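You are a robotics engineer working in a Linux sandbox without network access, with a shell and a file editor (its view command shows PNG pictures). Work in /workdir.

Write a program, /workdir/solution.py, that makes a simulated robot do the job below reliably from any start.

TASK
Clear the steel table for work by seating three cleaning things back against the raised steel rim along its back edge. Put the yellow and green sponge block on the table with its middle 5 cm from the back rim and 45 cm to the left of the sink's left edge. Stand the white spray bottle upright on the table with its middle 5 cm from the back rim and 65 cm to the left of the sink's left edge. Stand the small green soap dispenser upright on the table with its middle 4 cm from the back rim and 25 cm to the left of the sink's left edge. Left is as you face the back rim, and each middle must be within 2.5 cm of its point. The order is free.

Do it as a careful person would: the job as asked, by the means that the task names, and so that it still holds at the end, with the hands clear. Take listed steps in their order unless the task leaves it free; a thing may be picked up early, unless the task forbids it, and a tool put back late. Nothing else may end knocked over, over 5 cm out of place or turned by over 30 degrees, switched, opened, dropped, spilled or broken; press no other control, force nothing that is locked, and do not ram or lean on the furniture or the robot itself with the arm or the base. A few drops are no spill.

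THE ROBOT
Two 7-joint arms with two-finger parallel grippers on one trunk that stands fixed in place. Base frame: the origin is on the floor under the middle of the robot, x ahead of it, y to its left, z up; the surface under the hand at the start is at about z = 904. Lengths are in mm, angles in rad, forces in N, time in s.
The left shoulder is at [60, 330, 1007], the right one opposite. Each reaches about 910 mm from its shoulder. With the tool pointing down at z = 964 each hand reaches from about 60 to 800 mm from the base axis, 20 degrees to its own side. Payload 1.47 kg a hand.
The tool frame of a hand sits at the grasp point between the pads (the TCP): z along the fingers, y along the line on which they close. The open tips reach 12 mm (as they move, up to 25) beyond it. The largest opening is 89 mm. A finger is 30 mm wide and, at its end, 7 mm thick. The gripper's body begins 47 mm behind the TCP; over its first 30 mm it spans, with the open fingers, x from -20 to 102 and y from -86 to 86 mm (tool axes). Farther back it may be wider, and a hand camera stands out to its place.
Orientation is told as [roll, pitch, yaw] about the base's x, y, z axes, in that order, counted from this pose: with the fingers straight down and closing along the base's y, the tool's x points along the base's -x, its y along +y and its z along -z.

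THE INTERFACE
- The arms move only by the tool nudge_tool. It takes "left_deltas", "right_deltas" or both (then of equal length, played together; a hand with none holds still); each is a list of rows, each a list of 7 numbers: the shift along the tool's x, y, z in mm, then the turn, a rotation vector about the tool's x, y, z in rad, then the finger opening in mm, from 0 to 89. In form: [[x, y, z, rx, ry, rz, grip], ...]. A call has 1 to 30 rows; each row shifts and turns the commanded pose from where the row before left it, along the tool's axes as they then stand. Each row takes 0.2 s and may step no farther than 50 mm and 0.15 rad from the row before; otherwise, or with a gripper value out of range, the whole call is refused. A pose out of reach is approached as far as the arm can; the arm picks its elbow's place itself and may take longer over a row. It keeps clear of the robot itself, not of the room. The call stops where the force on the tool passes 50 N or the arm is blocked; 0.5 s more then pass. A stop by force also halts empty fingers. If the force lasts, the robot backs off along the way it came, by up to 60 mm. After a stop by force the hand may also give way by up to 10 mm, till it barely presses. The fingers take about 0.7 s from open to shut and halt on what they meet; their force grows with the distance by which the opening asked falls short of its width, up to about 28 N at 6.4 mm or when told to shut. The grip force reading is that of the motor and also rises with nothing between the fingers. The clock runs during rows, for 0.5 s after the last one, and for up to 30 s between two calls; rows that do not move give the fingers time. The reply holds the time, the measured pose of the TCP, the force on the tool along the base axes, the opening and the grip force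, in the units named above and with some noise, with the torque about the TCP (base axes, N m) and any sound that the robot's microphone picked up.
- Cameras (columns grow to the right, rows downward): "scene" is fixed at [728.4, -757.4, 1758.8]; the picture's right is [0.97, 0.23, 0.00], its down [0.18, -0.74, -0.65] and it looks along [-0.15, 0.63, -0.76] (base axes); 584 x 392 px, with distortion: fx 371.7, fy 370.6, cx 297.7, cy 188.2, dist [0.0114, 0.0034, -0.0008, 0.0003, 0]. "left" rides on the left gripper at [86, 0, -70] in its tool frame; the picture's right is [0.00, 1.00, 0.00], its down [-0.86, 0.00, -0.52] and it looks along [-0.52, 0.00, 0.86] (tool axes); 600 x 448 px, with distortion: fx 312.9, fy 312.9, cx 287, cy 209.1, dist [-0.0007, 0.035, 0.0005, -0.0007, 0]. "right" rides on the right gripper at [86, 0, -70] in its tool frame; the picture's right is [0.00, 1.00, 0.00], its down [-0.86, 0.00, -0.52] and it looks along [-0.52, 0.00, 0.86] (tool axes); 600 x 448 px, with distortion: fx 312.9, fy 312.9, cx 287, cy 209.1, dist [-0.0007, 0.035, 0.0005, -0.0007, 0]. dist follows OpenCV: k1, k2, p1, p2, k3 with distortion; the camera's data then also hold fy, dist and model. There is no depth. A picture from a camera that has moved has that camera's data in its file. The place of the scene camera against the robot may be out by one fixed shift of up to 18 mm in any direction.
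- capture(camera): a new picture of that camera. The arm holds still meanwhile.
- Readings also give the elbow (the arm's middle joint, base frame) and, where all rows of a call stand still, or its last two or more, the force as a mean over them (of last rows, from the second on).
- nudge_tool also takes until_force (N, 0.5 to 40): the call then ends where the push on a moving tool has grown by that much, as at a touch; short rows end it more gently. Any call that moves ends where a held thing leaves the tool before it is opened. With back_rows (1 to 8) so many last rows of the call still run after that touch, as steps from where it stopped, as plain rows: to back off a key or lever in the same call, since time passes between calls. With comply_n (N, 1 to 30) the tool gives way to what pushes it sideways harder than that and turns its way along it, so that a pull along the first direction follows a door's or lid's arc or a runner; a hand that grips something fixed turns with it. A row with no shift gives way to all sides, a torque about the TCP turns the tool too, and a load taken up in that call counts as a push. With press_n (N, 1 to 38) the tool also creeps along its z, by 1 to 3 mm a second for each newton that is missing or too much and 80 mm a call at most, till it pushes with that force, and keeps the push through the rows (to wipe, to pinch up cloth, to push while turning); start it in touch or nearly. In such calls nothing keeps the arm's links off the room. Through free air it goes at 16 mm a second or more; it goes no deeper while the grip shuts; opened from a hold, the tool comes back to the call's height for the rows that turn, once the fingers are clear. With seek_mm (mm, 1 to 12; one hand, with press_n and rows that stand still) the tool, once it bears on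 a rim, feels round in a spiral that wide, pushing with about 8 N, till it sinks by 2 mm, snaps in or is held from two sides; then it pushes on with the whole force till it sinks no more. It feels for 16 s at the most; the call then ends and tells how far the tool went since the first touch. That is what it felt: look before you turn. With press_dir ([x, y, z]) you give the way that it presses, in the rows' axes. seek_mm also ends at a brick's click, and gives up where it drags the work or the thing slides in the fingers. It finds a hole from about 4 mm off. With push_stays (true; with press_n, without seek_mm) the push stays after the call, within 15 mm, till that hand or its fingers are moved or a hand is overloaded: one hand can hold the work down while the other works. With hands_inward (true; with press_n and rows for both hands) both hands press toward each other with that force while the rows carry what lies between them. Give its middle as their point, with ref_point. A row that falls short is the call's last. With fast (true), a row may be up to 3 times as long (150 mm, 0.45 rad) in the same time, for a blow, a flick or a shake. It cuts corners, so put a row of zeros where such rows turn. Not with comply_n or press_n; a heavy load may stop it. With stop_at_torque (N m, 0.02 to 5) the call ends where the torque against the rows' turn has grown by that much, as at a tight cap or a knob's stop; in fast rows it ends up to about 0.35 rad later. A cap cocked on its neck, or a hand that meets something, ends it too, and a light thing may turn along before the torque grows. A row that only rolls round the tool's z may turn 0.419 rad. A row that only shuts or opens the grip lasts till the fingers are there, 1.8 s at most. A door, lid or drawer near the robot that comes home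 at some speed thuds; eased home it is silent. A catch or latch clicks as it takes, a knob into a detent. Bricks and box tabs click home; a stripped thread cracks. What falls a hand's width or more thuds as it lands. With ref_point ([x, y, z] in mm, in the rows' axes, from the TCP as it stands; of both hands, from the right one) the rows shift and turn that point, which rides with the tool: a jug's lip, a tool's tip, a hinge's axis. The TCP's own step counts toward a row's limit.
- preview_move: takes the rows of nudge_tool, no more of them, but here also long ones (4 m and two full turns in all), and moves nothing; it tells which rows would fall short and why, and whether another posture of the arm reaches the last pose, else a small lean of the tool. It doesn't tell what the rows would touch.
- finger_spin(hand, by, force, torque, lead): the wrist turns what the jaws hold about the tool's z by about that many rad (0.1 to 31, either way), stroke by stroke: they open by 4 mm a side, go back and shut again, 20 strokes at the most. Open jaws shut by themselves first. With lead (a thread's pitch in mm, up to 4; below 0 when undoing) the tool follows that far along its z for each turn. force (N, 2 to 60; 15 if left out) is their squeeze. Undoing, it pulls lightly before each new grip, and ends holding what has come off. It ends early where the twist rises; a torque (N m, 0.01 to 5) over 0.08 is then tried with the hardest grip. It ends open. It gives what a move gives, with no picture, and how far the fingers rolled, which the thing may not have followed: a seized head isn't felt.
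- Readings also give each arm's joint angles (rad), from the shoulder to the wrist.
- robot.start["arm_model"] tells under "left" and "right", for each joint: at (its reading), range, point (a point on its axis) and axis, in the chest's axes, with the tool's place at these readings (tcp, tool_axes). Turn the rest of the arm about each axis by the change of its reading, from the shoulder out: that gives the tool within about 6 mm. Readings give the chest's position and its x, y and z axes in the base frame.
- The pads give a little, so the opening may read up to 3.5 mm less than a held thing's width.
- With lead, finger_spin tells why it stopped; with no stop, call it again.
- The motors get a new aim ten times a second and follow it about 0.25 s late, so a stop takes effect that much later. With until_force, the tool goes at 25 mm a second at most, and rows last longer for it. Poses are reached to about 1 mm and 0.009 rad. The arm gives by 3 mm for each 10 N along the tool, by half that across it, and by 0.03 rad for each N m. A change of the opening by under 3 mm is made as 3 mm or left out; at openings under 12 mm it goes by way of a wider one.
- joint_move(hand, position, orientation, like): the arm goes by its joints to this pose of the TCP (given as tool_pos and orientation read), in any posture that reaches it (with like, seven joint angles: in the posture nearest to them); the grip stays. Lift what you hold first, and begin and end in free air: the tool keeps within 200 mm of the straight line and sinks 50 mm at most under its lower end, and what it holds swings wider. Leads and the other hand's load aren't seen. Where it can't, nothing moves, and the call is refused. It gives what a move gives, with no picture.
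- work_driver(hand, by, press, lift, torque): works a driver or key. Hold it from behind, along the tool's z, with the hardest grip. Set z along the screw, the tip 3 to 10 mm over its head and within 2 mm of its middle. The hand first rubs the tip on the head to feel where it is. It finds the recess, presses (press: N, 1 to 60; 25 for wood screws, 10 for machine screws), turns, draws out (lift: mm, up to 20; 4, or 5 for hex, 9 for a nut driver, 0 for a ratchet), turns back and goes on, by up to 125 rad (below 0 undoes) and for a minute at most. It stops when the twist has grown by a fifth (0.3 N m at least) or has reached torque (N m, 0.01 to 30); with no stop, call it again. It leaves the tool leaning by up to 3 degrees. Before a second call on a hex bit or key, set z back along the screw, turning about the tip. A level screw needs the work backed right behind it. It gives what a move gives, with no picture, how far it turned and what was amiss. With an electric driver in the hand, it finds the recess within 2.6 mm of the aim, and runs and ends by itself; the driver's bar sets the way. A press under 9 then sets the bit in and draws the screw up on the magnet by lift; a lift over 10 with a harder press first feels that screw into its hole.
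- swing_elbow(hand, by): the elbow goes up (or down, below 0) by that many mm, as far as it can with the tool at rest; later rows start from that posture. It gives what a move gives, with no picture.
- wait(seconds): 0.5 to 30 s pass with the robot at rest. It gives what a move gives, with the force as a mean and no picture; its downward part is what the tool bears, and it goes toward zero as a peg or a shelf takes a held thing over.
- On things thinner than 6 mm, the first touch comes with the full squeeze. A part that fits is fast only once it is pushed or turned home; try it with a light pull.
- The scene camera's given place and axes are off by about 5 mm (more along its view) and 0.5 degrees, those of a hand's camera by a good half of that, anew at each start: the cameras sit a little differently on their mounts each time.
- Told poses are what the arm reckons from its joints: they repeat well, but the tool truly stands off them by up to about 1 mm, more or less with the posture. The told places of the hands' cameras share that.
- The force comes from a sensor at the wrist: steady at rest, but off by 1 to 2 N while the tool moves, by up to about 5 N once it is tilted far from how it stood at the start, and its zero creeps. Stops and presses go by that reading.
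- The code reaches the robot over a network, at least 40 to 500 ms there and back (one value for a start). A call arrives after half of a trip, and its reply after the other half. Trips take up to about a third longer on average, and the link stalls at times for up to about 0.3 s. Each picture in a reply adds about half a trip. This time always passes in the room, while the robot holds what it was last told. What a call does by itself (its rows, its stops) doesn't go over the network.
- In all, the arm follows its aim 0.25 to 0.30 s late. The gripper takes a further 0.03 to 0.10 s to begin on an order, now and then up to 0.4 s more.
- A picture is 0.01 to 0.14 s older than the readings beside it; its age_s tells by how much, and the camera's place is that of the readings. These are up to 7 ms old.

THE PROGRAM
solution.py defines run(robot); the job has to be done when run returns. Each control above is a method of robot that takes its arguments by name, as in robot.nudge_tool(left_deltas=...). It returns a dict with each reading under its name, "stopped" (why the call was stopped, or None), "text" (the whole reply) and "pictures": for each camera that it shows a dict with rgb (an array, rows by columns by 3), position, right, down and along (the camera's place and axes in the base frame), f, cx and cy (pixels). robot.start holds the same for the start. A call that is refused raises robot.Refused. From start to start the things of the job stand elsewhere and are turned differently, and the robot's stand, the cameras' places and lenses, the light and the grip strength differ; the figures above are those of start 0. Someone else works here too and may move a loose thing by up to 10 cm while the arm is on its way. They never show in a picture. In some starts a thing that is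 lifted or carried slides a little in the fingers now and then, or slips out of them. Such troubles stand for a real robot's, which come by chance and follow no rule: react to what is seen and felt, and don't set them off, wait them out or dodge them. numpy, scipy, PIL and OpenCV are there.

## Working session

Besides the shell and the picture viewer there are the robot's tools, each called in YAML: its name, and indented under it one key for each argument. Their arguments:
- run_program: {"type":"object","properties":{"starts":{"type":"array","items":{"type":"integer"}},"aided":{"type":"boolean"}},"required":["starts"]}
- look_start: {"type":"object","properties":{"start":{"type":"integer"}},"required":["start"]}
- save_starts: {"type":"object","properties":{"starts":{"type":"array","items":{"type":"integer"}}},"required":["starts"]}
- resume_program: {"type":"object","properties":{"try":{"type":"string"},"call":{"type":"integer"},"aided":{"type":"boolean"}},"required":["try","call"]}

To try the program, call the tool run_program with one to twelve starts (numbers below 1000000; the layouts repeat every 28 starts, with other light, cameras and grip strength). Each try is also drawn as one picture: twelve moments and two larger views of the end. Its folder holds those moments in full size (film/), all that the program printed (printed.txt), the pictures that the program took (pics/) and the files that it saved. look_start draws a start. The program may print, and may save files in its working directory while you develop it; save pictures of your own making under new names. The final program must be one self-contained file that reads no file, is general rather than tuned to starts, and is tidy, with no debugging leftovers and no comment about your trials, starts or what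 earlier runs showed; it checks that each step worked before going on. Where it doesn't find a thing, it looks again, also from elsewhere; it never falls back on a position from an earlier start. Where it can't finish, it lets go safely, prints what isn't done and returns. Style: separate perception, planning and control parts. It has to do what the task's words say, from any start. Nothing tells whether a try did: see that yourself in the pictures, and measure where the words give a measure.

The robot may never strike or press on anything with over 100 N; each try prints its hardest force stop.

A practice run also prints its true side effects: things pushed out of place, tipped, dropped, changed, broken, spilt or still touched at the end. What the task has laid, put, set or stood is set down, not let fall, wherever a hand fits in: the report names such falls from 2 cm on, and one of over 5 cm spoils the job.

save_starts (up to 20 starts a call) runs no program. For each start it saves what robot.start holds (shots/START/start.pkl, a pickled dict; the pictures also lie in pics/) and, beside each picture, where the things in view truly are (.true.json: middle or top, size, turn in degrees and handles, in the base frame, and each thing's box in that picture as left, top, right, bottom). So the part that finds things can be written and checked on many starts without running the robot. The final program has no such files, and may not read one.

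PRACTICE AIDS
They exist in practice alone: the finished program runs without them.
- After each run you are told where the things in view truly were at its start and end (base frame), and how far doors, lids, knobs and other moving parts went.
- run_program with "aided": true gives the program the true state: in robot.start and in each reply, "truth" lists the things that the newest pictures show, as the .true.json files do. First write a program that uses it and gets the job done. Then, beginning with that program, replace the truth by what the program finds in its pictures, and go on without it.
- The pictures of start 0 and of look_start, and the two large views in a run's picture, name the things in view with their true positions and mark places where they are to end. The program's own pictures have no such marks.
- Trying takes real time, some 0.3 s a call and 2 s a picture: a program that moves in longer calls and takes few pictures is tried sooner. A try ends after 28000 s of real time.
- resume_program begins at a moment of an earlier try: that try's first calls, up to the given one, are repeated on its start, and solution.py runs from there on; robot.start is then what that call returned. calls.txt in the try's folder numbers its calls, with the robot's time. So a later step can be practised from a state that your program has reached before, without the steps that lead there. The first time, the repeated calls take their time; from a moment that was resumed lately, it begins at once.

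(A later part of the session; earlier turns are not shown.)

```bash
cd /workdir && cat src/00_head.py src/10_shapes.py src/40_control.py dev/rec.py
```

```text
"""Seat a sponge, a spray bottle and a soap dispenser along the back rim of a steel table.

Parts: shapes (what things, room and robot look like), perception (pictures to poses),
planning (poses to checked tool paths), control (paths to robot calls) and the job itself.
Lengths are in mm and angles in rad, in the base frame unless said otherwise.
"""
from collections import namedtuple
from copy import copy
from functools import cache
from itertools import islice, product

import cv2
import numpy as np
from scipy.spatial.transform import Rotation

TABLE_Z = 904.0
DEG = np.pi / 180
UP = np.array([0.0, 0.0, 1.0])
HANDS = ("left", "right")


# ======================================================================================
# Shapes
# ======================================================================================

class Frame:
    """A rigid pose: origin p and axes R (as columns)."""

    def __init__(self, p=(0, 0, 0), R=np.eye(3)):
        self.p, self.R = np.array(p, float), np.array(R, float)

    def __mul__(self, other):
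        return Frame(self.p + self.R @ other.p, self.R @ other.R)

    def inverse(self):
        return Frame(-self.R.T @ self.p, self.R.T)

    def outward(self, points):
        return np.asarray(points, float) @ self.R.T + self.p

    def inward(self, points):
        return (np.asarray(points, float) - self.p) @ self.R

    def shifted(self, by):
        return Frame(self.p + by, self.R)

    def angle_to(self, other):
        return np.arccos(np.clip((np.sum(self.R * other.R) - 1) / 2, -1, 1))

    @property
    def yaw(self):
        return np.arctan2(self.R[1, 0], self.R[0, 0])


def turn(axis, angle):
    """The rotation about coordinate axis 0, 1 or 2."""
    R = np.eye(3)
    i, j = (axis + 1) % 3, (axis + 2) % 3
    R[i, i] = R[j, j] = np.cos(angle)
    R[j, i], R[i, j] = np.sin(angle), -np.sin(angle)
    return R


def wrap(angle):
    return (angle + np.pi) % (2 * np.pi) - np.pi


def on_table(x, y, yaw=0.0):
    return Frame((x, y, TABLE_Z), turn(2, yaw))


class Solid:
    """A union of upright prisms: rows of (x, y, half x, half y, corner radius, bottom, top)."""

    def __init__(self, prisms):
        x, y, a, b, self.radius, bottom, top = np.array(prisms, float).T
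        self.middle = np.column_stack([x, y, (bottom + top) / 2])
        self.half = np.column_stack([a - self.radius, b - self.radius, (top - bottom) / 2])
        self.low = np.array([min(x - a), min(y - b), min(bottom)])
        self.high = np.array([max(x + a), max(y + b), max(top)])

    def distance(self, points):
        """Signed distance of points, given in the solid's own frame."""
        d = np.abs(points[:, None] - self.middle) - self.half
        side = (np.hypot(np.maximum(d[..., 0], 0), np.maximum(d[..., 1], 0))
                + np.minimum(np.maximum(d[..., 0], d[..., 1]), 0) - self.radius)
        outside = np.hypot(np.maximum(side, 0), np.maximum(d[..., 2], 0))
        return (outside + np.minimum(np.maximum(side, d[..., 2]), 0)).min(axis=1)

    def touches(self, points, radii):
        near = np.all((points > self.low - radii[:, None]) & (points < self.high + radii[:, None]), axis=1)
        return near.any() and bool((self.distance(points[near]) < radii[near]).any())


def block(x0, x1, y0, y1, bottom, top):
    return (x0 + x1) / 2, (y0 + y1) / 2, (x1 - x0) / 2, (y1 - y0) / 2, 0, bottom, top


def post(x, y, radius, bottom, top):
    return x, y, radius, radius, radius, bottom, top


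def ring(z, x, a, b, radius, per_corner=5):
    """Points round a level rounded rectangle."""
    angles = np.concatenate([np.linspace(k, k + 1, per_corner) for k in range(4)]) * np.pi / 2
    signs = np.repeat([(1, 1), (-1, 1), (-1, -1), (1, -1)], per_corner, axis=0)
    xy = signs * (a - radius, b - radius) + radius * np.column_stack([np.cos(angles), np.sin(angles)])
    return np.column_stack([xy[:, 0] + x, xy[:, 1], np.full(len(xy), float(z))])


PLAIN, GREEN, YELLOW, ORANGE, PARTLY_GREEN, PARTLY_ORANGE = range(1, 7)


class Shape:
    """A thing in its own frame: origin under its middle, x along its width, z up.

    It is built of parts (colour, sections); a section is (z, x, half x, half y, corner radius).
    """

    def __init__(self, body, head=()):
        self.slabs, prisms, head_prisms = [], [], []
        for index, (colour, sections) in enumerate([*body, *head]):
            for lower, upper in zip(sections, sections[1:]):
                self.slabs.append((colour, ring(*lower), ring(*upper)))
                lower, upper = np.array(lower, float), np.array(upper, float)
                count = 1 + int(np.abs(upper - lower)[1:4].max() / 4)
                for k in range(count):
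                    z, x, a, b, radius = lower + (upper - lower) * (k + 0.5) / count
                    half = (upper[0] - lower[0]) / count / 2
                    (prisms if index < len(body) else head_prisms).append((x, 0, a, b, radius, z - half, z + half))
        self.colours = [colour for colour, _, _ in self.slabs]
        self.corners = np.array([np.vstack(rings) for _, *rings in self.slabs])
        self.solid, self.head = Solid(prisms + head_prisms), Solid(head_prisms) if head else None
        self.hull = np.unique(self.corners.reshape(-1, 3).round(1), axis=0)
        self.middle = np.array([(self.solid.low[0] + self.solid.high[0]) / 2, 0, self.solid.high[2] / 2])

    def lowest(self, pose):
        return pose.outward(self.hull)[:, 2].min()


SPRAY, SOAP, SPONGE = "spray bottle", "soap dispenser", "sponge"
SHAPES = {
    SPRAY: Shape([
        (PLAIN, [(0, 0, 50, 26, 26), (7, 0, 52, 27.5, 27.5)]),
        (PARTLY_ORANGE, [(7, 0, 52, 27.5, 27.5), (45, 0, 52, 27.5, 27.5), (97, 0, 52, 27.5, 27.5)]),
        (PLAIN, [(97, 0, 52, 27.5, 27.5), (110, 0, 50, 26.5, 26.5), (147, 0, 32, 18, 18), (170, 0, 17, 14.5, 14.5),
                 (178, 0, 13.5, 13.5, 13.5), (207.5, 0, 13.5, 13.5, 13.5)]),
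        (ORANGE, [(207.5, 0, 16, 16, 16), (227, 0, 16, 16, 16)]),
        (ORANGE, [(227, 0, 11.5, 11.5, 11.5), (239, 0, 11.5, 11.5, 11.5)]),
    ], [
        (PLAIN, [(228, -33, 5, 12, 3), (239, -23, 14, 12, 3)]),
        (PLAIN, [(239, -12.5, 24.5, 12, 3), (250, 6, 40, 12, 3), (263, 9, 37, 12, 3), (268, 16, 30, 10, 3)]),
        (ORANGE, [(252, 52.5, 6.5, 7.5, 2), (266, 52.5, 6.5, 7.5, 2)]),
        (ORANGE, [(200, 42, 2, 6, 1), (223, 43.5, 3.5, 6.5, 1), (246, 37.5, 4, 6.5, 1)]),
    ]),
    SOAP: Shape([
        (GREEN, [(0, 0, 37, 22.5, 22.5), (4, 0, 39, 24, 24), (19, 0, 39, 24, 24)]),
        (PARTLY_GREEN, [(19, 0, 39, 24, 24), (71, 0, 39, 24, 24)]),
        (GREEN, [(71, 0, 39, 24, 24), (79, 0, 38, 23, 23), (86.5, 0, 31.5, 20, 20), (107, 0, 12.5, 12.5, 12.5),
                 (119, 0, 12.5, 12.5, 12.5)]),
        (PLAIN, [(119, 0, 15.5, 15.5, 15.5), (133, 0, 15.5, 15.5, 15.5)]),
        (PLAIN, [(133, 0, 4, 4, 4), (157, 0, 4, 4, 4)]),
    ], [
        (PLAIN, [(157, 1, 12, 10.5, 4.5), (165.5, 1, 12, 10.5, 4.5)]),
        (PLAIN, [(157, 16, 6, 9.3, 2), (164.5, 16, 6, 9.3, 2)]),
        (PLAIN, [(157, 29, 9.5, 7, 5), (164.5, 29, 9.5, 7, 5)]),
        (PLAIN, [(151, 33, 3, 3, 3), (157, 33, 3, 3, 3)]),
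    ]),
    SPONGE: Shape([
        (YELLOW, [(0, 0, 47, 32, 7), (24, 0, 47, 32, 7)]),
        (GREEN, [(24, 0, 47, 32, 7), (32, 0, 47, 32, 7)]),
    ]),
}
# Where each thing shows its colour: (colour, [(distance ahead of its axis, height)]).
MARKS = {SPRAY: (ORANGE, [(52, 260), (42, 222), (0, 218), (0, 55)]), SOAP: (GREEN, [(0, 85), (0, 45)]),
         SPONGE: (GREEN, [(0, 32)])}

# The bench frame lies on the table where the line of the sink's left edge meets the back rim;
# its x points into the rim and its y to the left.
GOALS = {SPRAY: (-50.0, 650.0), SOAP: (-40.0, 250.0), SPONGE: (-50.0, 450.0)}
TABLE_DEPTH, TABLE_LENGTH, RIM_HEIGHT = 680.0, 1290.0, 100.0
SINK_MIDDLE, SINK_HALF, SINK_CORNER = (-385.0, -192.5), 200.0, 70.0        # its outline as it looks from above
TABLE_TOP = Solid([block(-TABLE_DEPTH, 40, -1000, TABLE_LENGTH, -300, 0)])
BACK_RIM = Solid([block(0, 300, -1000, TABLE_LENGTH, 0, RIM_HEIGHT), block(20, 300, -1000, TABLE_LENGTH, 0, 1500)])
FITTINGS = Solid([
    block(-1500, 40, TABLE_LENGTH, TABLE_LENGTH + 300, -300, 1500),     # side wall
    block(-320, -60, -290, -155, 0, 380),                               # tap and overflow tube
    post(-385, -440, 60, 0, 280),                                       # dish soap
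    block(-775, -555, 990, 1080, -60, 18),                              # can opener: plate
    block(-768, -675, 1008, 1058, -150, 115),                           # can opener: head
    block(-925, -725, 1013, 1053, 85, 152),                             # can opener: crank
    block(-250, 0, 1105, TABLE_LENGTH, 0, 110),                         # cup and box in the corner
])
STAND = Solid([post(-105, 0, 30, 700, 1550), post(-105, 0, 90, 1550, 1800)])


def finger_reach(opening):
    """How far the finger tips stand out beyond the TCP."""
    return np.sqrt(54.7 ** 2 - (35 - (89 - opening) / 2) ** 2) - 30


@cache
def finger_spheres(opening):
    """Spheres (x, y, z, radius) in the tool frame that fill the two fingers."""
    tip, half = finger_reach(opening), opening / 2
    one = [(x, half + 3.5, tip - 3.5, 3.5) for x in (-11.5, 0, 11.5)]
    one += [(x, half + 7, tip - back, 7) for x in (-8, 8) for back in (16, 26, 36)]
    one += [(0, half + 13, tip - 52, 13), (0, 0.72 * half + 41, tip - 78, 14)]
    return np.array(one + [(x, -y, z, r) for x, y, z, r in one])


# Edges (from, to, outward) of an open finger that its hand's camera sees against the room.
FINGER_EDGES = [((15, 52, 9), (15, 52, -4), (0, 1, 0)), ((15, 46, 10.8), (15, 50, 10.8), (0, 0, 1)),
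                ((11, 44.6, 11), (-10, 44.6, 11), (0, -1, 0)), ((-15, 44.7, 6), (-15, 44.7, -20), (0, -1, 0))]

PALM_SPHERES = np.array(
    [(x, y, -66, 20) for x in (-17, 17) for y in (-32, 0, 32)]
    + [(0, y, z, 40) for y in (-16, 16) for z in (-95, -128)]
    + [(-38, 0, -100, 30), (90, 0, -83, 22), (62, 0, -104, 18), (0, 0, -170, 48)], float)

# Spheres (link, x, y, z, radius) of the arm when it points straight up, counted from its shoulder.
ARM_SPHERES = np.array(
    [(0, 0, 0, z, 70) for z in (-220, -150, -80)]
    + [(2, 0, y, 0, 62) for y in (-55, 0, 55)] + [(2, 0, y, 90, 55) for y in (-40, 40)] + [(2, 0, 0, 160, 55)]
    + [(3, 15, 0, 225, 55)] + [(3, 52, y, 293, 55) for y in (-60, 0, 60)]
    + [(4, 10, y, 355, 50) for y in (-45, 45)] + [(4, -25, 0, z, 50) for z in (410, 465)]
    + [(5, -25, y, 520, 42) for y in (-25, 25)] + [(5, -25, y, z, 42) for y in (-48, 48) for z in (578, 635)]
    + [(6, -25, 0, 635, 48), (6, -63, 0, 640, 48), (6, -101, 0, 632, 44), (6, -101, 0, 675, 44)], float)


# ======================================================================================
# Control
# ======================================================================================

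class Trouble(Exception):
    """A step did not go as planned."""


class Driver:
    """Turns waypoints into robot calls, checks that they were reached and keeps the latest readings."""

    FREE, NEAR, CREEP = 36.0, 8.0, 1.2        # mm per row

    def __init__(self, robot):
        self.robot, self.reading = robot, robot.start
        self.heading = dict.fromkeys(HANDS, 0.0)
        self.asked = dict.fromkeys(HANDS, OPEN)

    def tool(self, hand):
        turned = Rotation.from_euler("xyz", self.reading[hand + "_orientation"]).as_matrix()
        return Frame(self.reading[hand + "_tool_pos"], turned @ np.diag([-1.0, 1.0, -1.0]))

    def way(self, hand):
        return waypoint(self.tool(hand), self.heading[hand])

    def posture(self, hand):
        return np.array(self.reading[hand + "_joint angles"])

    def opening(self, hand):
        return self.reading[hand + "_opening"]

    def squeeze(self, hand):
        return self.reading[hand + "_finger_force"]

    def force(self, hand):
        return np.array(self.reading[hand + "_force"])

    def call(self, control, **arguments):
        """Makes a robot call; tells why it was stopped or refused, if it was."""
        try:
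            self.reading = control(**arguments)
        except self.robot.Refused as refusal:
            return f"refused: {refusal}"
        return self.reading["stopped"]

    def send(self, hand, rows, **options):
        return self.call(self.robot.nudge_tool, **{hand + "_deltas": np.array(rows, float).tolist()}, **options)

    def slide(self, hand, end, step, **options):
        """Moves straight to a waypoint, easing in and out; tells why it stopped early, if it did."""
        start = self.way(hand)
        if np.linalg.norm(end[:3] - start[:3]) < 2 and np.abs(end[3:] - start[3:]).max() < 0.02:
            return None
        count = len(between(start, end, step, min(0.13, 0.007 * step + 0.01)))
        pace = np.concatenate([[0.3, 0.7], np.ones(count - 2), [0.7, 0.3]]) if count > 3 else np.ones(count)
        ways = start + np.outer(np.cumsum(pace) / pace.sum(), end - start)
        for chunk in np.array_split(ways, -(-len(ways) // 30)):
            rows, last = [], self.tool(hand)
            for tool in map(tool_frame, chunk):
                change = last.inverse() * tool
                rows.append([*change.p, *Rotation.from_matrix(change.R).as_rotvec(), self.asked[hand]])
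                last = tool
            stopped = self.send(hand, rows, **options)
            self.heading[hand] = chunk[len(chunk) // 2 if stopped else -1][3]
            if stopped:
                return stopped
            tool = self.tool(hand)
            if np.linalg.norm(tool.p - last.p) > 9 or tool.angle_to(last) > 0.08:
                return "the arm fell short"
        return None

    def follow(self, hand, way, step, **options):
        """A slide that has to get there."""
        stopped = self.slide(hand, way, step, **options)
        if stopped:
            raise Trouble(f"{hand} arm: {stopped}")

    def grip(self, hand, opening, rows=1):
        """Brings the fingers to an opening, evenly over so many rows."""
        openings = np.linspace(self.opening(hand), opening, rows + 1)[1:]
        self.asked[hand] = opening
        self.send(hand, [[0] * 6 + [np.clip(g, 0, OPEN)] for g in [*openings, opening, opening]])

    def take_posture(self, hand, way, posture):
        tool = tool_frame(way)
        orientation = Rotation.from_matrix(tool.R @ np.diag([-1.0, 1.0, -1.0])).as_euler("xyz")
        stopped = self.call(self.robot.joint_move, hand=hand, position=tool.p.tolist(),
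                            orientation=orientation.tolist(), like=posture.tolist())
        if stopped:
            raise Trouble(f"{hand} arm: {stopped}")
        self.heading[hand] = way[3]



import pickle,time,builtins
LOG=open('log.txt','w')
def log(*a): builtins.print(*a,file=LOG,flush=True)
def print(*a): builtins.print(*a); log('PRINT',*a)
np.set_printoptions(precision=1,suppress=True,linewidth=200)
def true_pose(n,t):
    c=np.array(t['centre'],float)
    if n==SPONGE:
        k=np.array(t['corners']); e=max([k[1]-k[0],k[2]-k[1]],key=np.linalg.norm); yaw=np.arctan2(e[1],e[0])
    else: yaw=np.radians(t['yaw']+180)
    f=on_table(c[0],c[1],yaw); return f.shifted(-(f.R@SHAPES[n].middle)*(1,1,0))
class Rec:
    def __init__(s,robot): s.r=robot; s.start=robot.start; s.Refused=robot.Refused; s.truth={}; s.note(robot.start); s.shots=[]; s.last=robot.start
    def note(s,r):
        for t in r.get('truth',[]):
            o=s.truth.get(t['name'])
            if o and not t['name'].startswith(s.watch or '#') and 'centre' in t and np.linalg.norm(np.subtract(t['centre'],o['centre']))>3: log('TRUTH CHANGE',t['name'],o['centre'],t['centre'],o.get('yaw'),t.get('yaw'),t.get('tilt'))
            s.truth[t['name']]=t
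    def __getattr__(s,n):
        f=getattr(s.r,n)
        def g(**k):
            try: r=f(**k)
            except s.Refused as e: log('REFUSED',n,e); raise
            s.note(r)
            if n=='capture': s.shots.append(dict(cam=k['camera'],pic=r['pictures'][k['camera']],truth=dict(s.truth),reading={a:b for a,b in s.last.items() if a not in('pictures','truth','text')},tag=s.tag,watch=s.watch)); log('      shot',len(s.shots)-1,k['camera'],s.tag)
            elif 'clock' in r:
                s.last=r; h='left' if 'left_deltas' in k or k.get('hand')=='left' else 'right'
                extra=[l[:90] for l in r['text'].split('\n') if not l.startswith(('left','right','clock','chest'))]
                log('   ',r['clock'],h[0],r[h+'_tool_pos'],'F',r[h+'_force'],'g',r[h+'_opening'],r[h+'_finger_force'],s.show(),*extra)
            return r
        return g
    tag=''; watch=None
    def show(s):
        t=s.truth.get(s.watch)
        return '' if t is None else (t['centre'],t.get('yaw'),t.get('tilt'))
REC=None
def tagged(cls,name):
    f=getattr(cls,name)
    def g(self,*a):
        old=REC.tag; REC.tag={'close_in':'take'}.get(name,name)
        if name=='make':
            m=a[0]; REC.watch=m.name; log('MOVE',m.name,m.arm.hand,'seat',m.seat[:3],np.degrees(m.seat[3:]),'place',m.place[:3],np.degrees(m.place[3:]),'miss %.0f'%self.world.with_thing(m.name,m.target).miss(m.name))
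        t0=time.process_time()
        try: return f(self,*a)
        finally:
            REC.tag=old
            if name=='make': REC.watch=None
            if name in('survey','let_go'): log(name.upper(),'cpu %.0f'%(time.process_time()-t0),state(self.world))
    setattr(cls,name,g)
def err(n,p):
    if p is None: return 'None'
    if n not in REC.truth: return '%s'%p.p[:2]
    P=true_pose(n,REC.truth[n]); k=1+(n==SPONGE); return '%s %.0f'%((p.p-P.p)[:2],wrap((p.yaw-P.yaw)*k)/k/DEG)
def state(w):
    T=REC.truth.get('steel table top'); out=''
    if w.bench is not None: out+='bench %s %.1f'%(w.bench.p[:2]-(np.add(T['top'][:2],(340,-470)) if T else 0),w.bench.yaw/DEG)
    for n in SHAPES: out+=' | %s %s miss %.0f'%(n[:3],err(n,w.things.get(n)),w.miss(n))
    return out+' litter %s'%np.array(w.litter).round().tolist()
for _n in ('survey','make','approach','close_in','carry','let_go','withdraw','unfold'): tagged(Job,_n)
_sd=Job.set_down
def sd(self,*a):
    log('SET_DOWN'); h=_sd(self,*a); log('   touch height %.1f'%h); return h
Job.set_down=sd
_track=track
def track(name,views,things,bench):
    p=_track(name,views,things,bench)
    if p is not None or name==REC.watch or REC.tag=='survey': log('        track',name[:3],err(name,p))
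    return p
_find_slip=find_slip
def find_slip(name,view,tool,load,last):
    s=_find_slip(name,view,tool,load,last); t=REC.truth.get(name)
    log('        slip',None if s is None else s/(1,1,DEG,DEG,DEG),'true rel',t and tool.inward(t['centre']),t and t.get('tilt')); return s
_run=run
def run(robot):
    global REC
    REC=Rec(robot)
    try: _run(REC)
    finally: pickle.dump((robot.start,REC.shots),open('shots.pkl','wb'))
```

```bash
cd /workdir && cat src/20_perception.py
```

```text
# ======================================================================================
# Perception
# ======================================================================================

OUTLINE_WEIGHT = 3.0                                # of a pixel of outline against one of colour
LEAST_FIT = {SPRAY: 0.6, SOAP: 0.68, SPONGE: 0.78}


def ramp(value, start, end):
    """0 at `start`, 1 at `end` and level beyond them."""
    return np.clip((value - start) / (end - start), 0, 1)


def camera_frame(picture):
    return Frame(picture["position"], np.column_stack([picture[k] for k in ("right", "down", "along")]))


class View:
    """An undistorted picture, its camera and what each pixel says about colours and edges."""

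    def __init__(self, picture, shift=(0, 0, 0), shrink=1):
        self.camera = camera_frame(picture) * Frame(shift)
        focal, centre = np.array([picture["f"], picture["fy"]]), np.array([picture["cx"], picture["cy"]])
        lens = np.array([[focal[0], 0, centre[0]], [0, focal[1], centre[1]], [0, 0, 1]])
        rgb = cv2.undistort(np.asarray(picture["rgb"], np.float32), lens, np.array(picture["dist"], float))
        rgb = cv2.resize(rgb, None, fx=1 / shrink, fy=1 / shrink, interpolation=cv2.INTER_AREA)
        rgb = cv2.GaussianBlur(rgb, (0, 0), 0.7 / shrink)
        self.focal, self.centre = focal / shrink, (centre + 0.5) / shrink - 0.5
        self.size = np.array(rgb.shape[1::-1])
        grey = rgb.mean(axis=2)
        lit = rgb[(grey >= min(80, np.median(grey))) & (rgb.max(axis=2) <= max(245, np.median(rgb.max(axis=2))))] + 1
        logs = np.log(rgb / np.median(lit / lit.mean(axis=1, keepdims=True), axis=0) + 12)
        a, b = logs[..., 1] - logs[..., 0], logs[..., 1] - logs[..., 2]
        hue, strength = np.degrees(np.arctan2(b, a)) % 360, np.hypot(a, b)

        def tint(low, high, least):
            return ramp(hue, low - 5, low + 5) * ramp(hue, high + 5, high - 5) * ramp(strength, 0.7 * least, 1.3 * least)

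        green, yellow, orange = tint(18, 72, 0.22), tint(72, 108, 0.3), tint(110, 158, 0.33)
        self.masks, self.red = {GREEN: green, YELLOW: yellow, ORANGE: orange}, tint(166, 205, 0.5)
        self.dark = ramp(grey / np.median(lit), 0.5, 0.36) * ramp(strength, 0.3, 0.17)
        self.shade = np.log(grey + 20)
        # The fingers are dark and may hide anything, so a dark pixel speaks against no colour.
        seen = 1 - self.dark
        self.evidence = np.zeros((7, *grey.shape), np.float32)
        for colour, mask in self.masks.items():
            self.evidence[colour] = mask - (1 - mask) * seen
        self.evidence[PLAIN] = -(green + yellow + orange + self.red)
        self.evidence[PARTLY_GREEN], self.evidence[PARTLY_ORANGE] = 0.7 * green, 0.5 * (orange + yellow)
        self.open = cv2.erode(seen, np.ones((5, 5)))
        slope = np.array(np.gradient(cv2.GaussianBlur(self.shade, (0, 0), 0.7)))
        self.normals = slope / np.hypot(np.hypot(*slope), 0.015) * self.open

    def project(self, points):
        """Pixels of points; those behind the camera land far outside the picture."""
        local = self.camera.inward(points)
        return local[..., :2] / np.maximum(local[..., 2:], 10) * self.focal + self.centre

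    def at_height(self, pixel, height):
        """The point that a pixel shows at a height over the table, or None if it looks past that level."""
        ray = self.camera.R @ np.append((np.asarray(pixel) - self.centre) / self.focal, 1)
        length = (TABLE_Z + height - self.camera.p[2]) / ray[2]
        return self.camera.p + length * ray if 0 < length < 2000 else None

    def sample(self, image, points):
        """An image's values at a grid of points; NaN outside the picture."""
        pixels = np.clip(self.project(points), -10, 2000).astype(np.float32)
        return cv2.remap(image.astype(np.float32), pixels, None, cv2.INTER_LINEAR, borderValue=np.nan)

    def draw(self, shape, pose):
        """The colours of a thing as this camera would see it, and the part of the picture that they fill."""
        corners = pose.outward(shape.corners)
        pixels = np.clip(self.project(corners), -2000, 2000)
        low = np.maximum(pixels.min(axis=(0, 1)) - 3, 0).astype(int)
        high = np.minimum(pixels.max(axis=(0, 1)) + 4, self.size).astype(int)
        if np.any(high - low < 4):
            return np.zeros((4, 4), np.uint8), np.s_[:4, :4]
        drawn = np.zeros((high - low)[::-1], np.uint8)
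        spokes = pixels - pixels.mean(axis=1, keepdims=True)
        pixels -= 0.5 * spokes / (np.linalg.norm(spokes, axis=2, keepdims=True) + 0.1)     # filling adds half a pixel
        outlines = ((pixels - low) * 16).round().astype(np.int32)
        for index in np.argsort(-np.linalg.norm(corners.mean(axis=1) - self.camera.p, axis=1)):
            cv2.fillConvexPoly(drawn, cv2.convexHull(outlines[index]), shape.colours[index], shift=4)
        return drawn, np.s_[low[1]:high[1], low[0]:high[0]]

    def compare(self, shape, pose):
        """Holds a thing against the picture: (score, pixels of its colours and outline found, and in sight)."""
        drawn, window = self.draw(shape, pose)
        votes = np.take_along_axis(self.evidence[(slice(None), *window)], drawn[None], axis=0)[0]
        coloured = votes[(drawn >= GREEN) & (drawn <= ORANGE)]
        body = np.minimum(drawn, 1)
        down, right = (cv2.Sobel(body, cv2.CV_32F, k, 1 - k, scale=OUTLINE_WEIGHT / 8) for k in (0, 1))
        outline = np.sum(np.sqrt(down * down + right * right) * self.open[window])
        edges = np.abs(down * self.normals[0][window] + right * self.normals[1][window]).sum()
        return np.array([votes.sum() + edges - 0.3 * outline, coloured[coloured > 0].sum() + edges,
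                         np.abs(coloured).sum() + outline])

    def without(self, shape, pose):
        """A copy in which the pixels of a known thing speak neither for nor against another one."""
        drawn, window = self.draw(shape, pose)
        keep, other = np.ones(self.open.shape, np.float32), copy(self)
        keep[window] = cv2.dilate(drawn, np.ones((5, 5))) == 0
        other.evidence, other.normals, other.open = self.evidence * keep, self.normals * keep, self.open * keep
        other.masks = {colour: mask * keep for colour, mask in self.masks.items()}
        return other


def blobs(mask, least):
    """(centre, pixels) of each patch of a soft mask that has at least so many pixels."""
    count, labels, stats, centres = cv2.connectedComponentsWithStats((mask > 0.5).astype(np.uint8))
    return [(centres[k], np.argwhere(labels == k)[:, ::-1]) for k in range(1, count) if stats[k, 4] >= least]


def climb(score, steps, halvings):
    """The offsets near zero at which `score` is highest, found with steps that halve."""
    best, steps = np.zeros(len(steps)), np.diag(np.array(steps, float))
    top = score(best)
    for _ in range(halvings):
        for _ in range(8):
            before = top
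            for step in steps:
                for trial in (best + step, best - step):
                    value = score(trial)
                    if value > top:
                        best, top = trial, value
                        break
            if top == before:
                break
        steps /= 2
    return best


def find_camera_shift(views, mount):
    """How far a hand camera sits off its told `mount`, along its own axes, from the outline of the open fingers."""
    inner, outer = (mount.inward([(point + side * np.array(outward)) * (1, hand, 1) for start, end, outward in FINGER_EDGES
                                  for point in np.linspace(start, end, 8) for hand in (1, -1)]) for side in (-0.7, 0.7))

    def scores(shifts):
        steps = [view.sample(view.shade, view.camera.outward(outer - shifts[:, None]))
                 - view.sample(view.shade, view.camera.outward(inner - shifts[:, None])) for view in views]
        return np.nan_to_num(steps).mean(axis=(0, 2)) - 2e-4 * np.sum(shifts ** 2, axis=1)

    shifts = np.array(list(product(np.arange(-8.0, 8.1), repeat=3)))
    start = shifts[scores(shifts).argmax()]
    shift = start + climb(lambda d: scores((start + d)[None])[0], (0.5, 0.5, 0.5), 3)
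    return shift if scores(shift[None])[0] > 0.3 else np.zeros(3)


def find_sink(views):
    """The bench frame at which the sink's outline best parts bright steel from the darker basin."""
    cell = 2.5
    xs, ys = np.arange(0, 1200, cell), np.arange(-1250, 450, cell)
    grid = np.stack(np.broadcast_arrays(xs[:, None], ys, TABLE_Z), axis=-1)
    slopes, counts = np.zeros((2, *grid.shape[:2]), np.float32), np.zeros(grid.shape[:2])
    for view in views:
        slope = np.array(np.gradient(cv2.GaussianBlur(view.sample(view.shade, grid), (0, 0), 1.0)))
        length = np.hypot(*slope)
        slopes += np.nan_to_num(slope / (length + 0.05))
        counts += np.isfinite(length)
    slopes /= np.sqrt(np.maximum(counts, 1))
    straight, quarter = SINK_HALF - SINK_CORNER, np.linspace(0, np.pi / 2, 12)
    normals = np.vstack([np.tile((1, 0), (30, 1)), np.column_stack([np.cos(quarter), np.sin(quarter)])])
    points = np.column_stack([np.full(42, straight), np.r_[np.linspace(-straight, straight, 30), [straight] * 12]])
    sides = [turn(2, k * np.pi / 2)[:2, :2].T for k in range(4)]
    points = np.vstack([(points + SINK_CORNER * normals) @ side for side in sides]) + SINK_MIDDLE
    normals = np.vstack([normals @ side for side in sides])

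    def scores(origins, yaw):
        R = turn(2, yaw)[:2, :2].T
        cells = ((origins[:, None] + points @ R - (xs[0], ys[0]))[..., ::-1] / cell).astype(np.float32)
        return sum(cv2.remap(slope, cells, None, cv2.INTER_LINEAR) @ part for slope, part in zip(slopes, (normals @ R).T))

    origins = np.array(list(product(np.arange(650, 1100, 5.0), np.arange(-850, 200, 5.0))))
    rough = [(scores(origins, yaw), yaw) for yaw in np.arange(-12, 13, 2) * DEG]
    values, yaw = max(rough, key=lambda row: row[0].max())
    start = np.append(origins[values.argmax()], yaw)
    x, y, yaw = start + climb(lambda d: scores((start + d)[None, :2], (start + d)[2])[0], (3, 3, 0.5 * DEG), 3)
    return on_table(x, y, yaw) if values.max() > 25 else None


def find_bench(views):
    """The bench frame from the sink's outline and the bright line at the foot of the rim, or None."""
    sink = find_sink(views)
    if sink is None:
        return None
    across, feet = np.arange(-45.0, 46.0), []
    for view, shift in product(views, (-150, 0, 150)):
        along = sink.inward(view.camera.p)[1] + shift + np.arange(-70.0, 71.0, 5.0)
        strip = view.sample(view.shade, sink.outward(np.stack(np.broadcast_arrays(across, along[:, None], 0), axis=-1)))
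        if np.isfinite(strip).all() and -100 < along.mean() < TABLE_LENGTH - 250:
            profile = np.median(strip, axis=0)
            ridge = (2 * profile[6:-6] - profile[:-12] - profile[12:])[9:-9]
            if ridge.max() > 0.06:
                feet.append((across[15 + ridge.argmax()] + 1, along.mean()))
    if len(feet) < 2:
        return None
    x, y = np.transpose(feet)
    good = np.abs(x - np.median(x)) < 16
    feet = sink.outward(np.column_stack([x, y, np.zeros(len(x))])[good])
    yaw = -np.polyfit(feet[:, 1], feet[:, 0], 1)[0] if np.ptp(feet[:, 1]) > 400 else sink.yaw
    axes = on_table(0, 0, yaw if abs(yaw) > 1.2 * DEG else 0.0)     # less than that is the cameras' own error
    edge = sink.outward((SINK_MIDDLE[0], 0, 0))
    return axes * Frame((axes.inward(feet)[:, 0].mean(), axes.inward(edge)[1], 0))


def on_work_top(bench, point):
    x, y, _ = bench.inward(point)
    return -TABLE_DEPTH < x < 0 and -150 < y < TABLE_LENGTH - 190


def find_litter(views, bench):
    """Small red or black things on the table, as rows (x, y, radius, height)."""
    found = []
    for view in views:
        for mask, height in ((view.red, 8), (view.dark, 30)):
            for centre, pixels in blobs(mask, 60):
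                place = view.at_height(centre, height / 2)
                if place is None or not on_work_top(bench, place) or bench.inward(place)[1] < 40:
                    continue
                scale = view.camera.inward(place)[2] / view.focal[0]
                radius = scale * cv2.minEnclosingCircle(pixels.astype(np.float32))[1]
                filled = len(pixels) * scale ** 2 / (np.pi * radius ** 2)
                if 15 < radius < 60 and filled > (0.3 if mask is view.red else 0.6):
                    found.append((filled, *place[:2], radius + 3, height))
    litter = []
    for _, *item in sorted(found, reverse=True):
        if all(np.hypot(item[0] - x, item[1] - y) > radius for x, y, radius, _ in litter):
            litter.append(tuple(item))
    return litter


# `fit` is the share of a thing's colours and outline that the views show where they should; `extent` is how
# many pixels of these are in sight.
Sighting = namedtuple("Sighting", "pose score fit extent")


def weigh(name, views, pose):
    """How well a pose explains the views; one in which the thing is hidden counts only a little against it."""
    rows = np.array([view.compare(SHAPES[name], pose) for view in views])
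    score, found, extent = np.where(rows[:, 0] < 0, 0.3, 1.0) @ rows
    return Sighting(pose, score, found / max(extent, 1), extent)


def is_sure(name, sighting):
    return sighting.extent > 700 and sighting.fit > LEAST_FIT[name]


def fit_standing(name, views, pose, step=8.0):
    """The best sighting of a thing that stands on the table near a pose."""
    def at(change):
        return on_table(*(pose.p[:2] + turn(2, bearing)[:2, :2] @ change[:2]), pose.yaw + change[2])

    bearing = np.arctan2(*(pose.p - views[0].camera.p)[1::-1])
    return weigh(name, views, at(climb(lambda d: weigh(name, views, at(d)).score, (step, step, 1.5 * step * DEG), 4)))


def search(name, views, bench):
    """Sightings of a standing thing anywhere on the table, best first, grown from patches of its colours."""
    colour, marks = MARKS[name]
    guesses = {}
    for view in views:
        for (centre, _), (ahead, height) in product(blobs(view.masks[colour], 8), marks):
            point = view.at_height(centre, height)
            for yaw in range(0, 360, 30) if point is not None else ():
                pose = on_table(*point[:2], yaw * DEG) * Frame((-ahead, 0, 0))
                if on_work_top(bench, pose.p):
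                    guesses[(*(pose.p[:2] / 10).round(), yaw)] = pose
    ranked, tried = sorted((weigh(name, views, pose) for pose in guesses.values()), key=lambda s: -s.score), []
    for guess in ranked:
        if len(tried) < 6 and all(np.linalg.norm(guess.pose.p - pose.p) > 40 or guess.pose.angle_to(pose) > 1.2
                                  for pose in tried):
            tried.append(guess.pose)
    return sorted((fit_standing(name, views, pose) for pose in tried), key=lambda s: -s.score)


def apart_from(views, things, name):
    """The views without the other things."""
    for other, pose in things.items():
        if other != name:
            views = [view.without(SHAPES[other], pose) for view in views]
    return views


def find_things(views, bench):
    """The poses of the things that the views show for sure. The sponge goes first: its green would mislead."""
    things = {}
    for name in (SPONGE, SOAP, SPRAY):
        sightings = [s for s in search(name, apart_from(views, things, name), bench) if is_sure(name, s)]
        if sightings:
            things[name] = sightings[0].pose
    return things


def track(name, views, things, bench):
    """Where the views show a thing now, at or near its known pose; None if they don't show it for sure."""
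    views, known = apart_from(views, things, name), things[name]
    sighting = fit_standing(name, views, known, 5.0)
    if is_sure(name, sighting) and np.linalg.norm(sighting.pose.p - known.p) < 10:
        return sighting.pose
    near = [s for s in [sighting, *search(name, views, bench)]
            if is_sure(name, s) and np.linalg.norm(s.pose.p - known.p) < 130]
    return max(near, key=lambda s: s.score).pose if near else None


def has_moved(name, view, things, pose):
    """Whether a view shows a thing at a new pose, well in sight, and speaks against its known one."""
    middle = view.project(pose.outward(SHAPES[name].middle))
    if np.linalg.norm(pose.p - things[name].p) < 20 or np.any(middle < 0) or np.any(middle > view.size):
        return False
    views = apart_from([view], things, name)
    return weigh(name, views, things[name]).score < 0.4 * weigh(name, views, pose).score


def slipped(load, slip):
    """The pose in the tool of a thing that was at `load`, after a slip (along x, along z, swing, lean, twist)."""
    x, z, swing, lean, twist = slip
    return Frame(R=turn(2, lean) @ turn(1, swing)) * Frame((x, 0, z)) * load * Frame(R=turn(2, twist))


def find_slip(name, view, tool, load, last):
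    """How a held thing has slipped from `load`, searched for near the `last` slip; None if it is not in the hand."""
    def score(slip):
        doubt = np.sum(np.log1p(((slip - last) / (3, 3, DEG, DEG, 2 * DEG)) ** 2)) + max(slip[:2] @ up, 0) ** 2
        return view.compare(SHAPES[name], tool * slipped(load, slip))[0] - 8 * doubt

    def refine(start, halvings):
        return start + climb(lambda change: score(start + change), (4, 4, 3 * DEG, 3 * DEG, 6 * DEG), halvings)

    up = tool.R[2, [0, 2]]
    falls = [np.array([*(-drop * up), swing * DEG, lean * DEG, 0])
             for drop, swing, lean in product((0, 11, 22), (-9, 0, 9), (-9, 0, 9)) if drop or not lean]
    slip = refine(max((refine(start, 1) for start in [last, *falls]), key=score), 3)
    return slip if np.hypot(*slip[:2]) < 45 and is_sure(name, weigh(name, [view], tool * slipped(load, slip))) else None


class Hold:
    """How a carried thing lies in the fingers."""

    def __init__(self, name, load):
        self.name, self.load, self.slip = name, load, np.zeros(5)

    def update(self, view, tool):
        """Takes in a view; tells whether it shows the thing in the hand."""
        slip = find_slip(self.name, view, tool, self.load, self.slip)
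        if slip is not None:
            self.slip = slip
        return slip is not None

    def pose(self, tool):
        return tool * slipped(self.load, self.slip)

    def drop(self, tool):
        """How much lower than meant the thing hangs."""
        middle = SHAPES[self.name].middle
        return ((tool * self.load).outward(middle) - self.pose(tool).outward(middle))[2]

    @property
    def tilt(self):
        """How far a bottle hangs askew; the sponge lies down flat by itself."""
        return 0.0 if self.name == SPONGE else np.hypot(*self.slip[2:4])


class Eyes:
    """The hand cameras, each calibrated against its own fingers."""

    def __init__(self, robot, tools):
        self.robot, self.shifts = robot, dict.fromkeys(HANDS, (0, 0, 0))
        self.mounts = {hand: tools[hand].inverse() * camera_frame(robot.start["pictures"][hand]) for hand in HANDS}

    def view(self, hand, shrink=1):
        return View(self.robot.capture(camera=hand)["pictures"][hand], self.shifts[hand], shrink)

    def calibrate(self, hand):
        self.shifts[hand] = find_camera_shift([View(self.robot.start["pictures"][hand]), self.view(hand)], self.mounts[hand])
```

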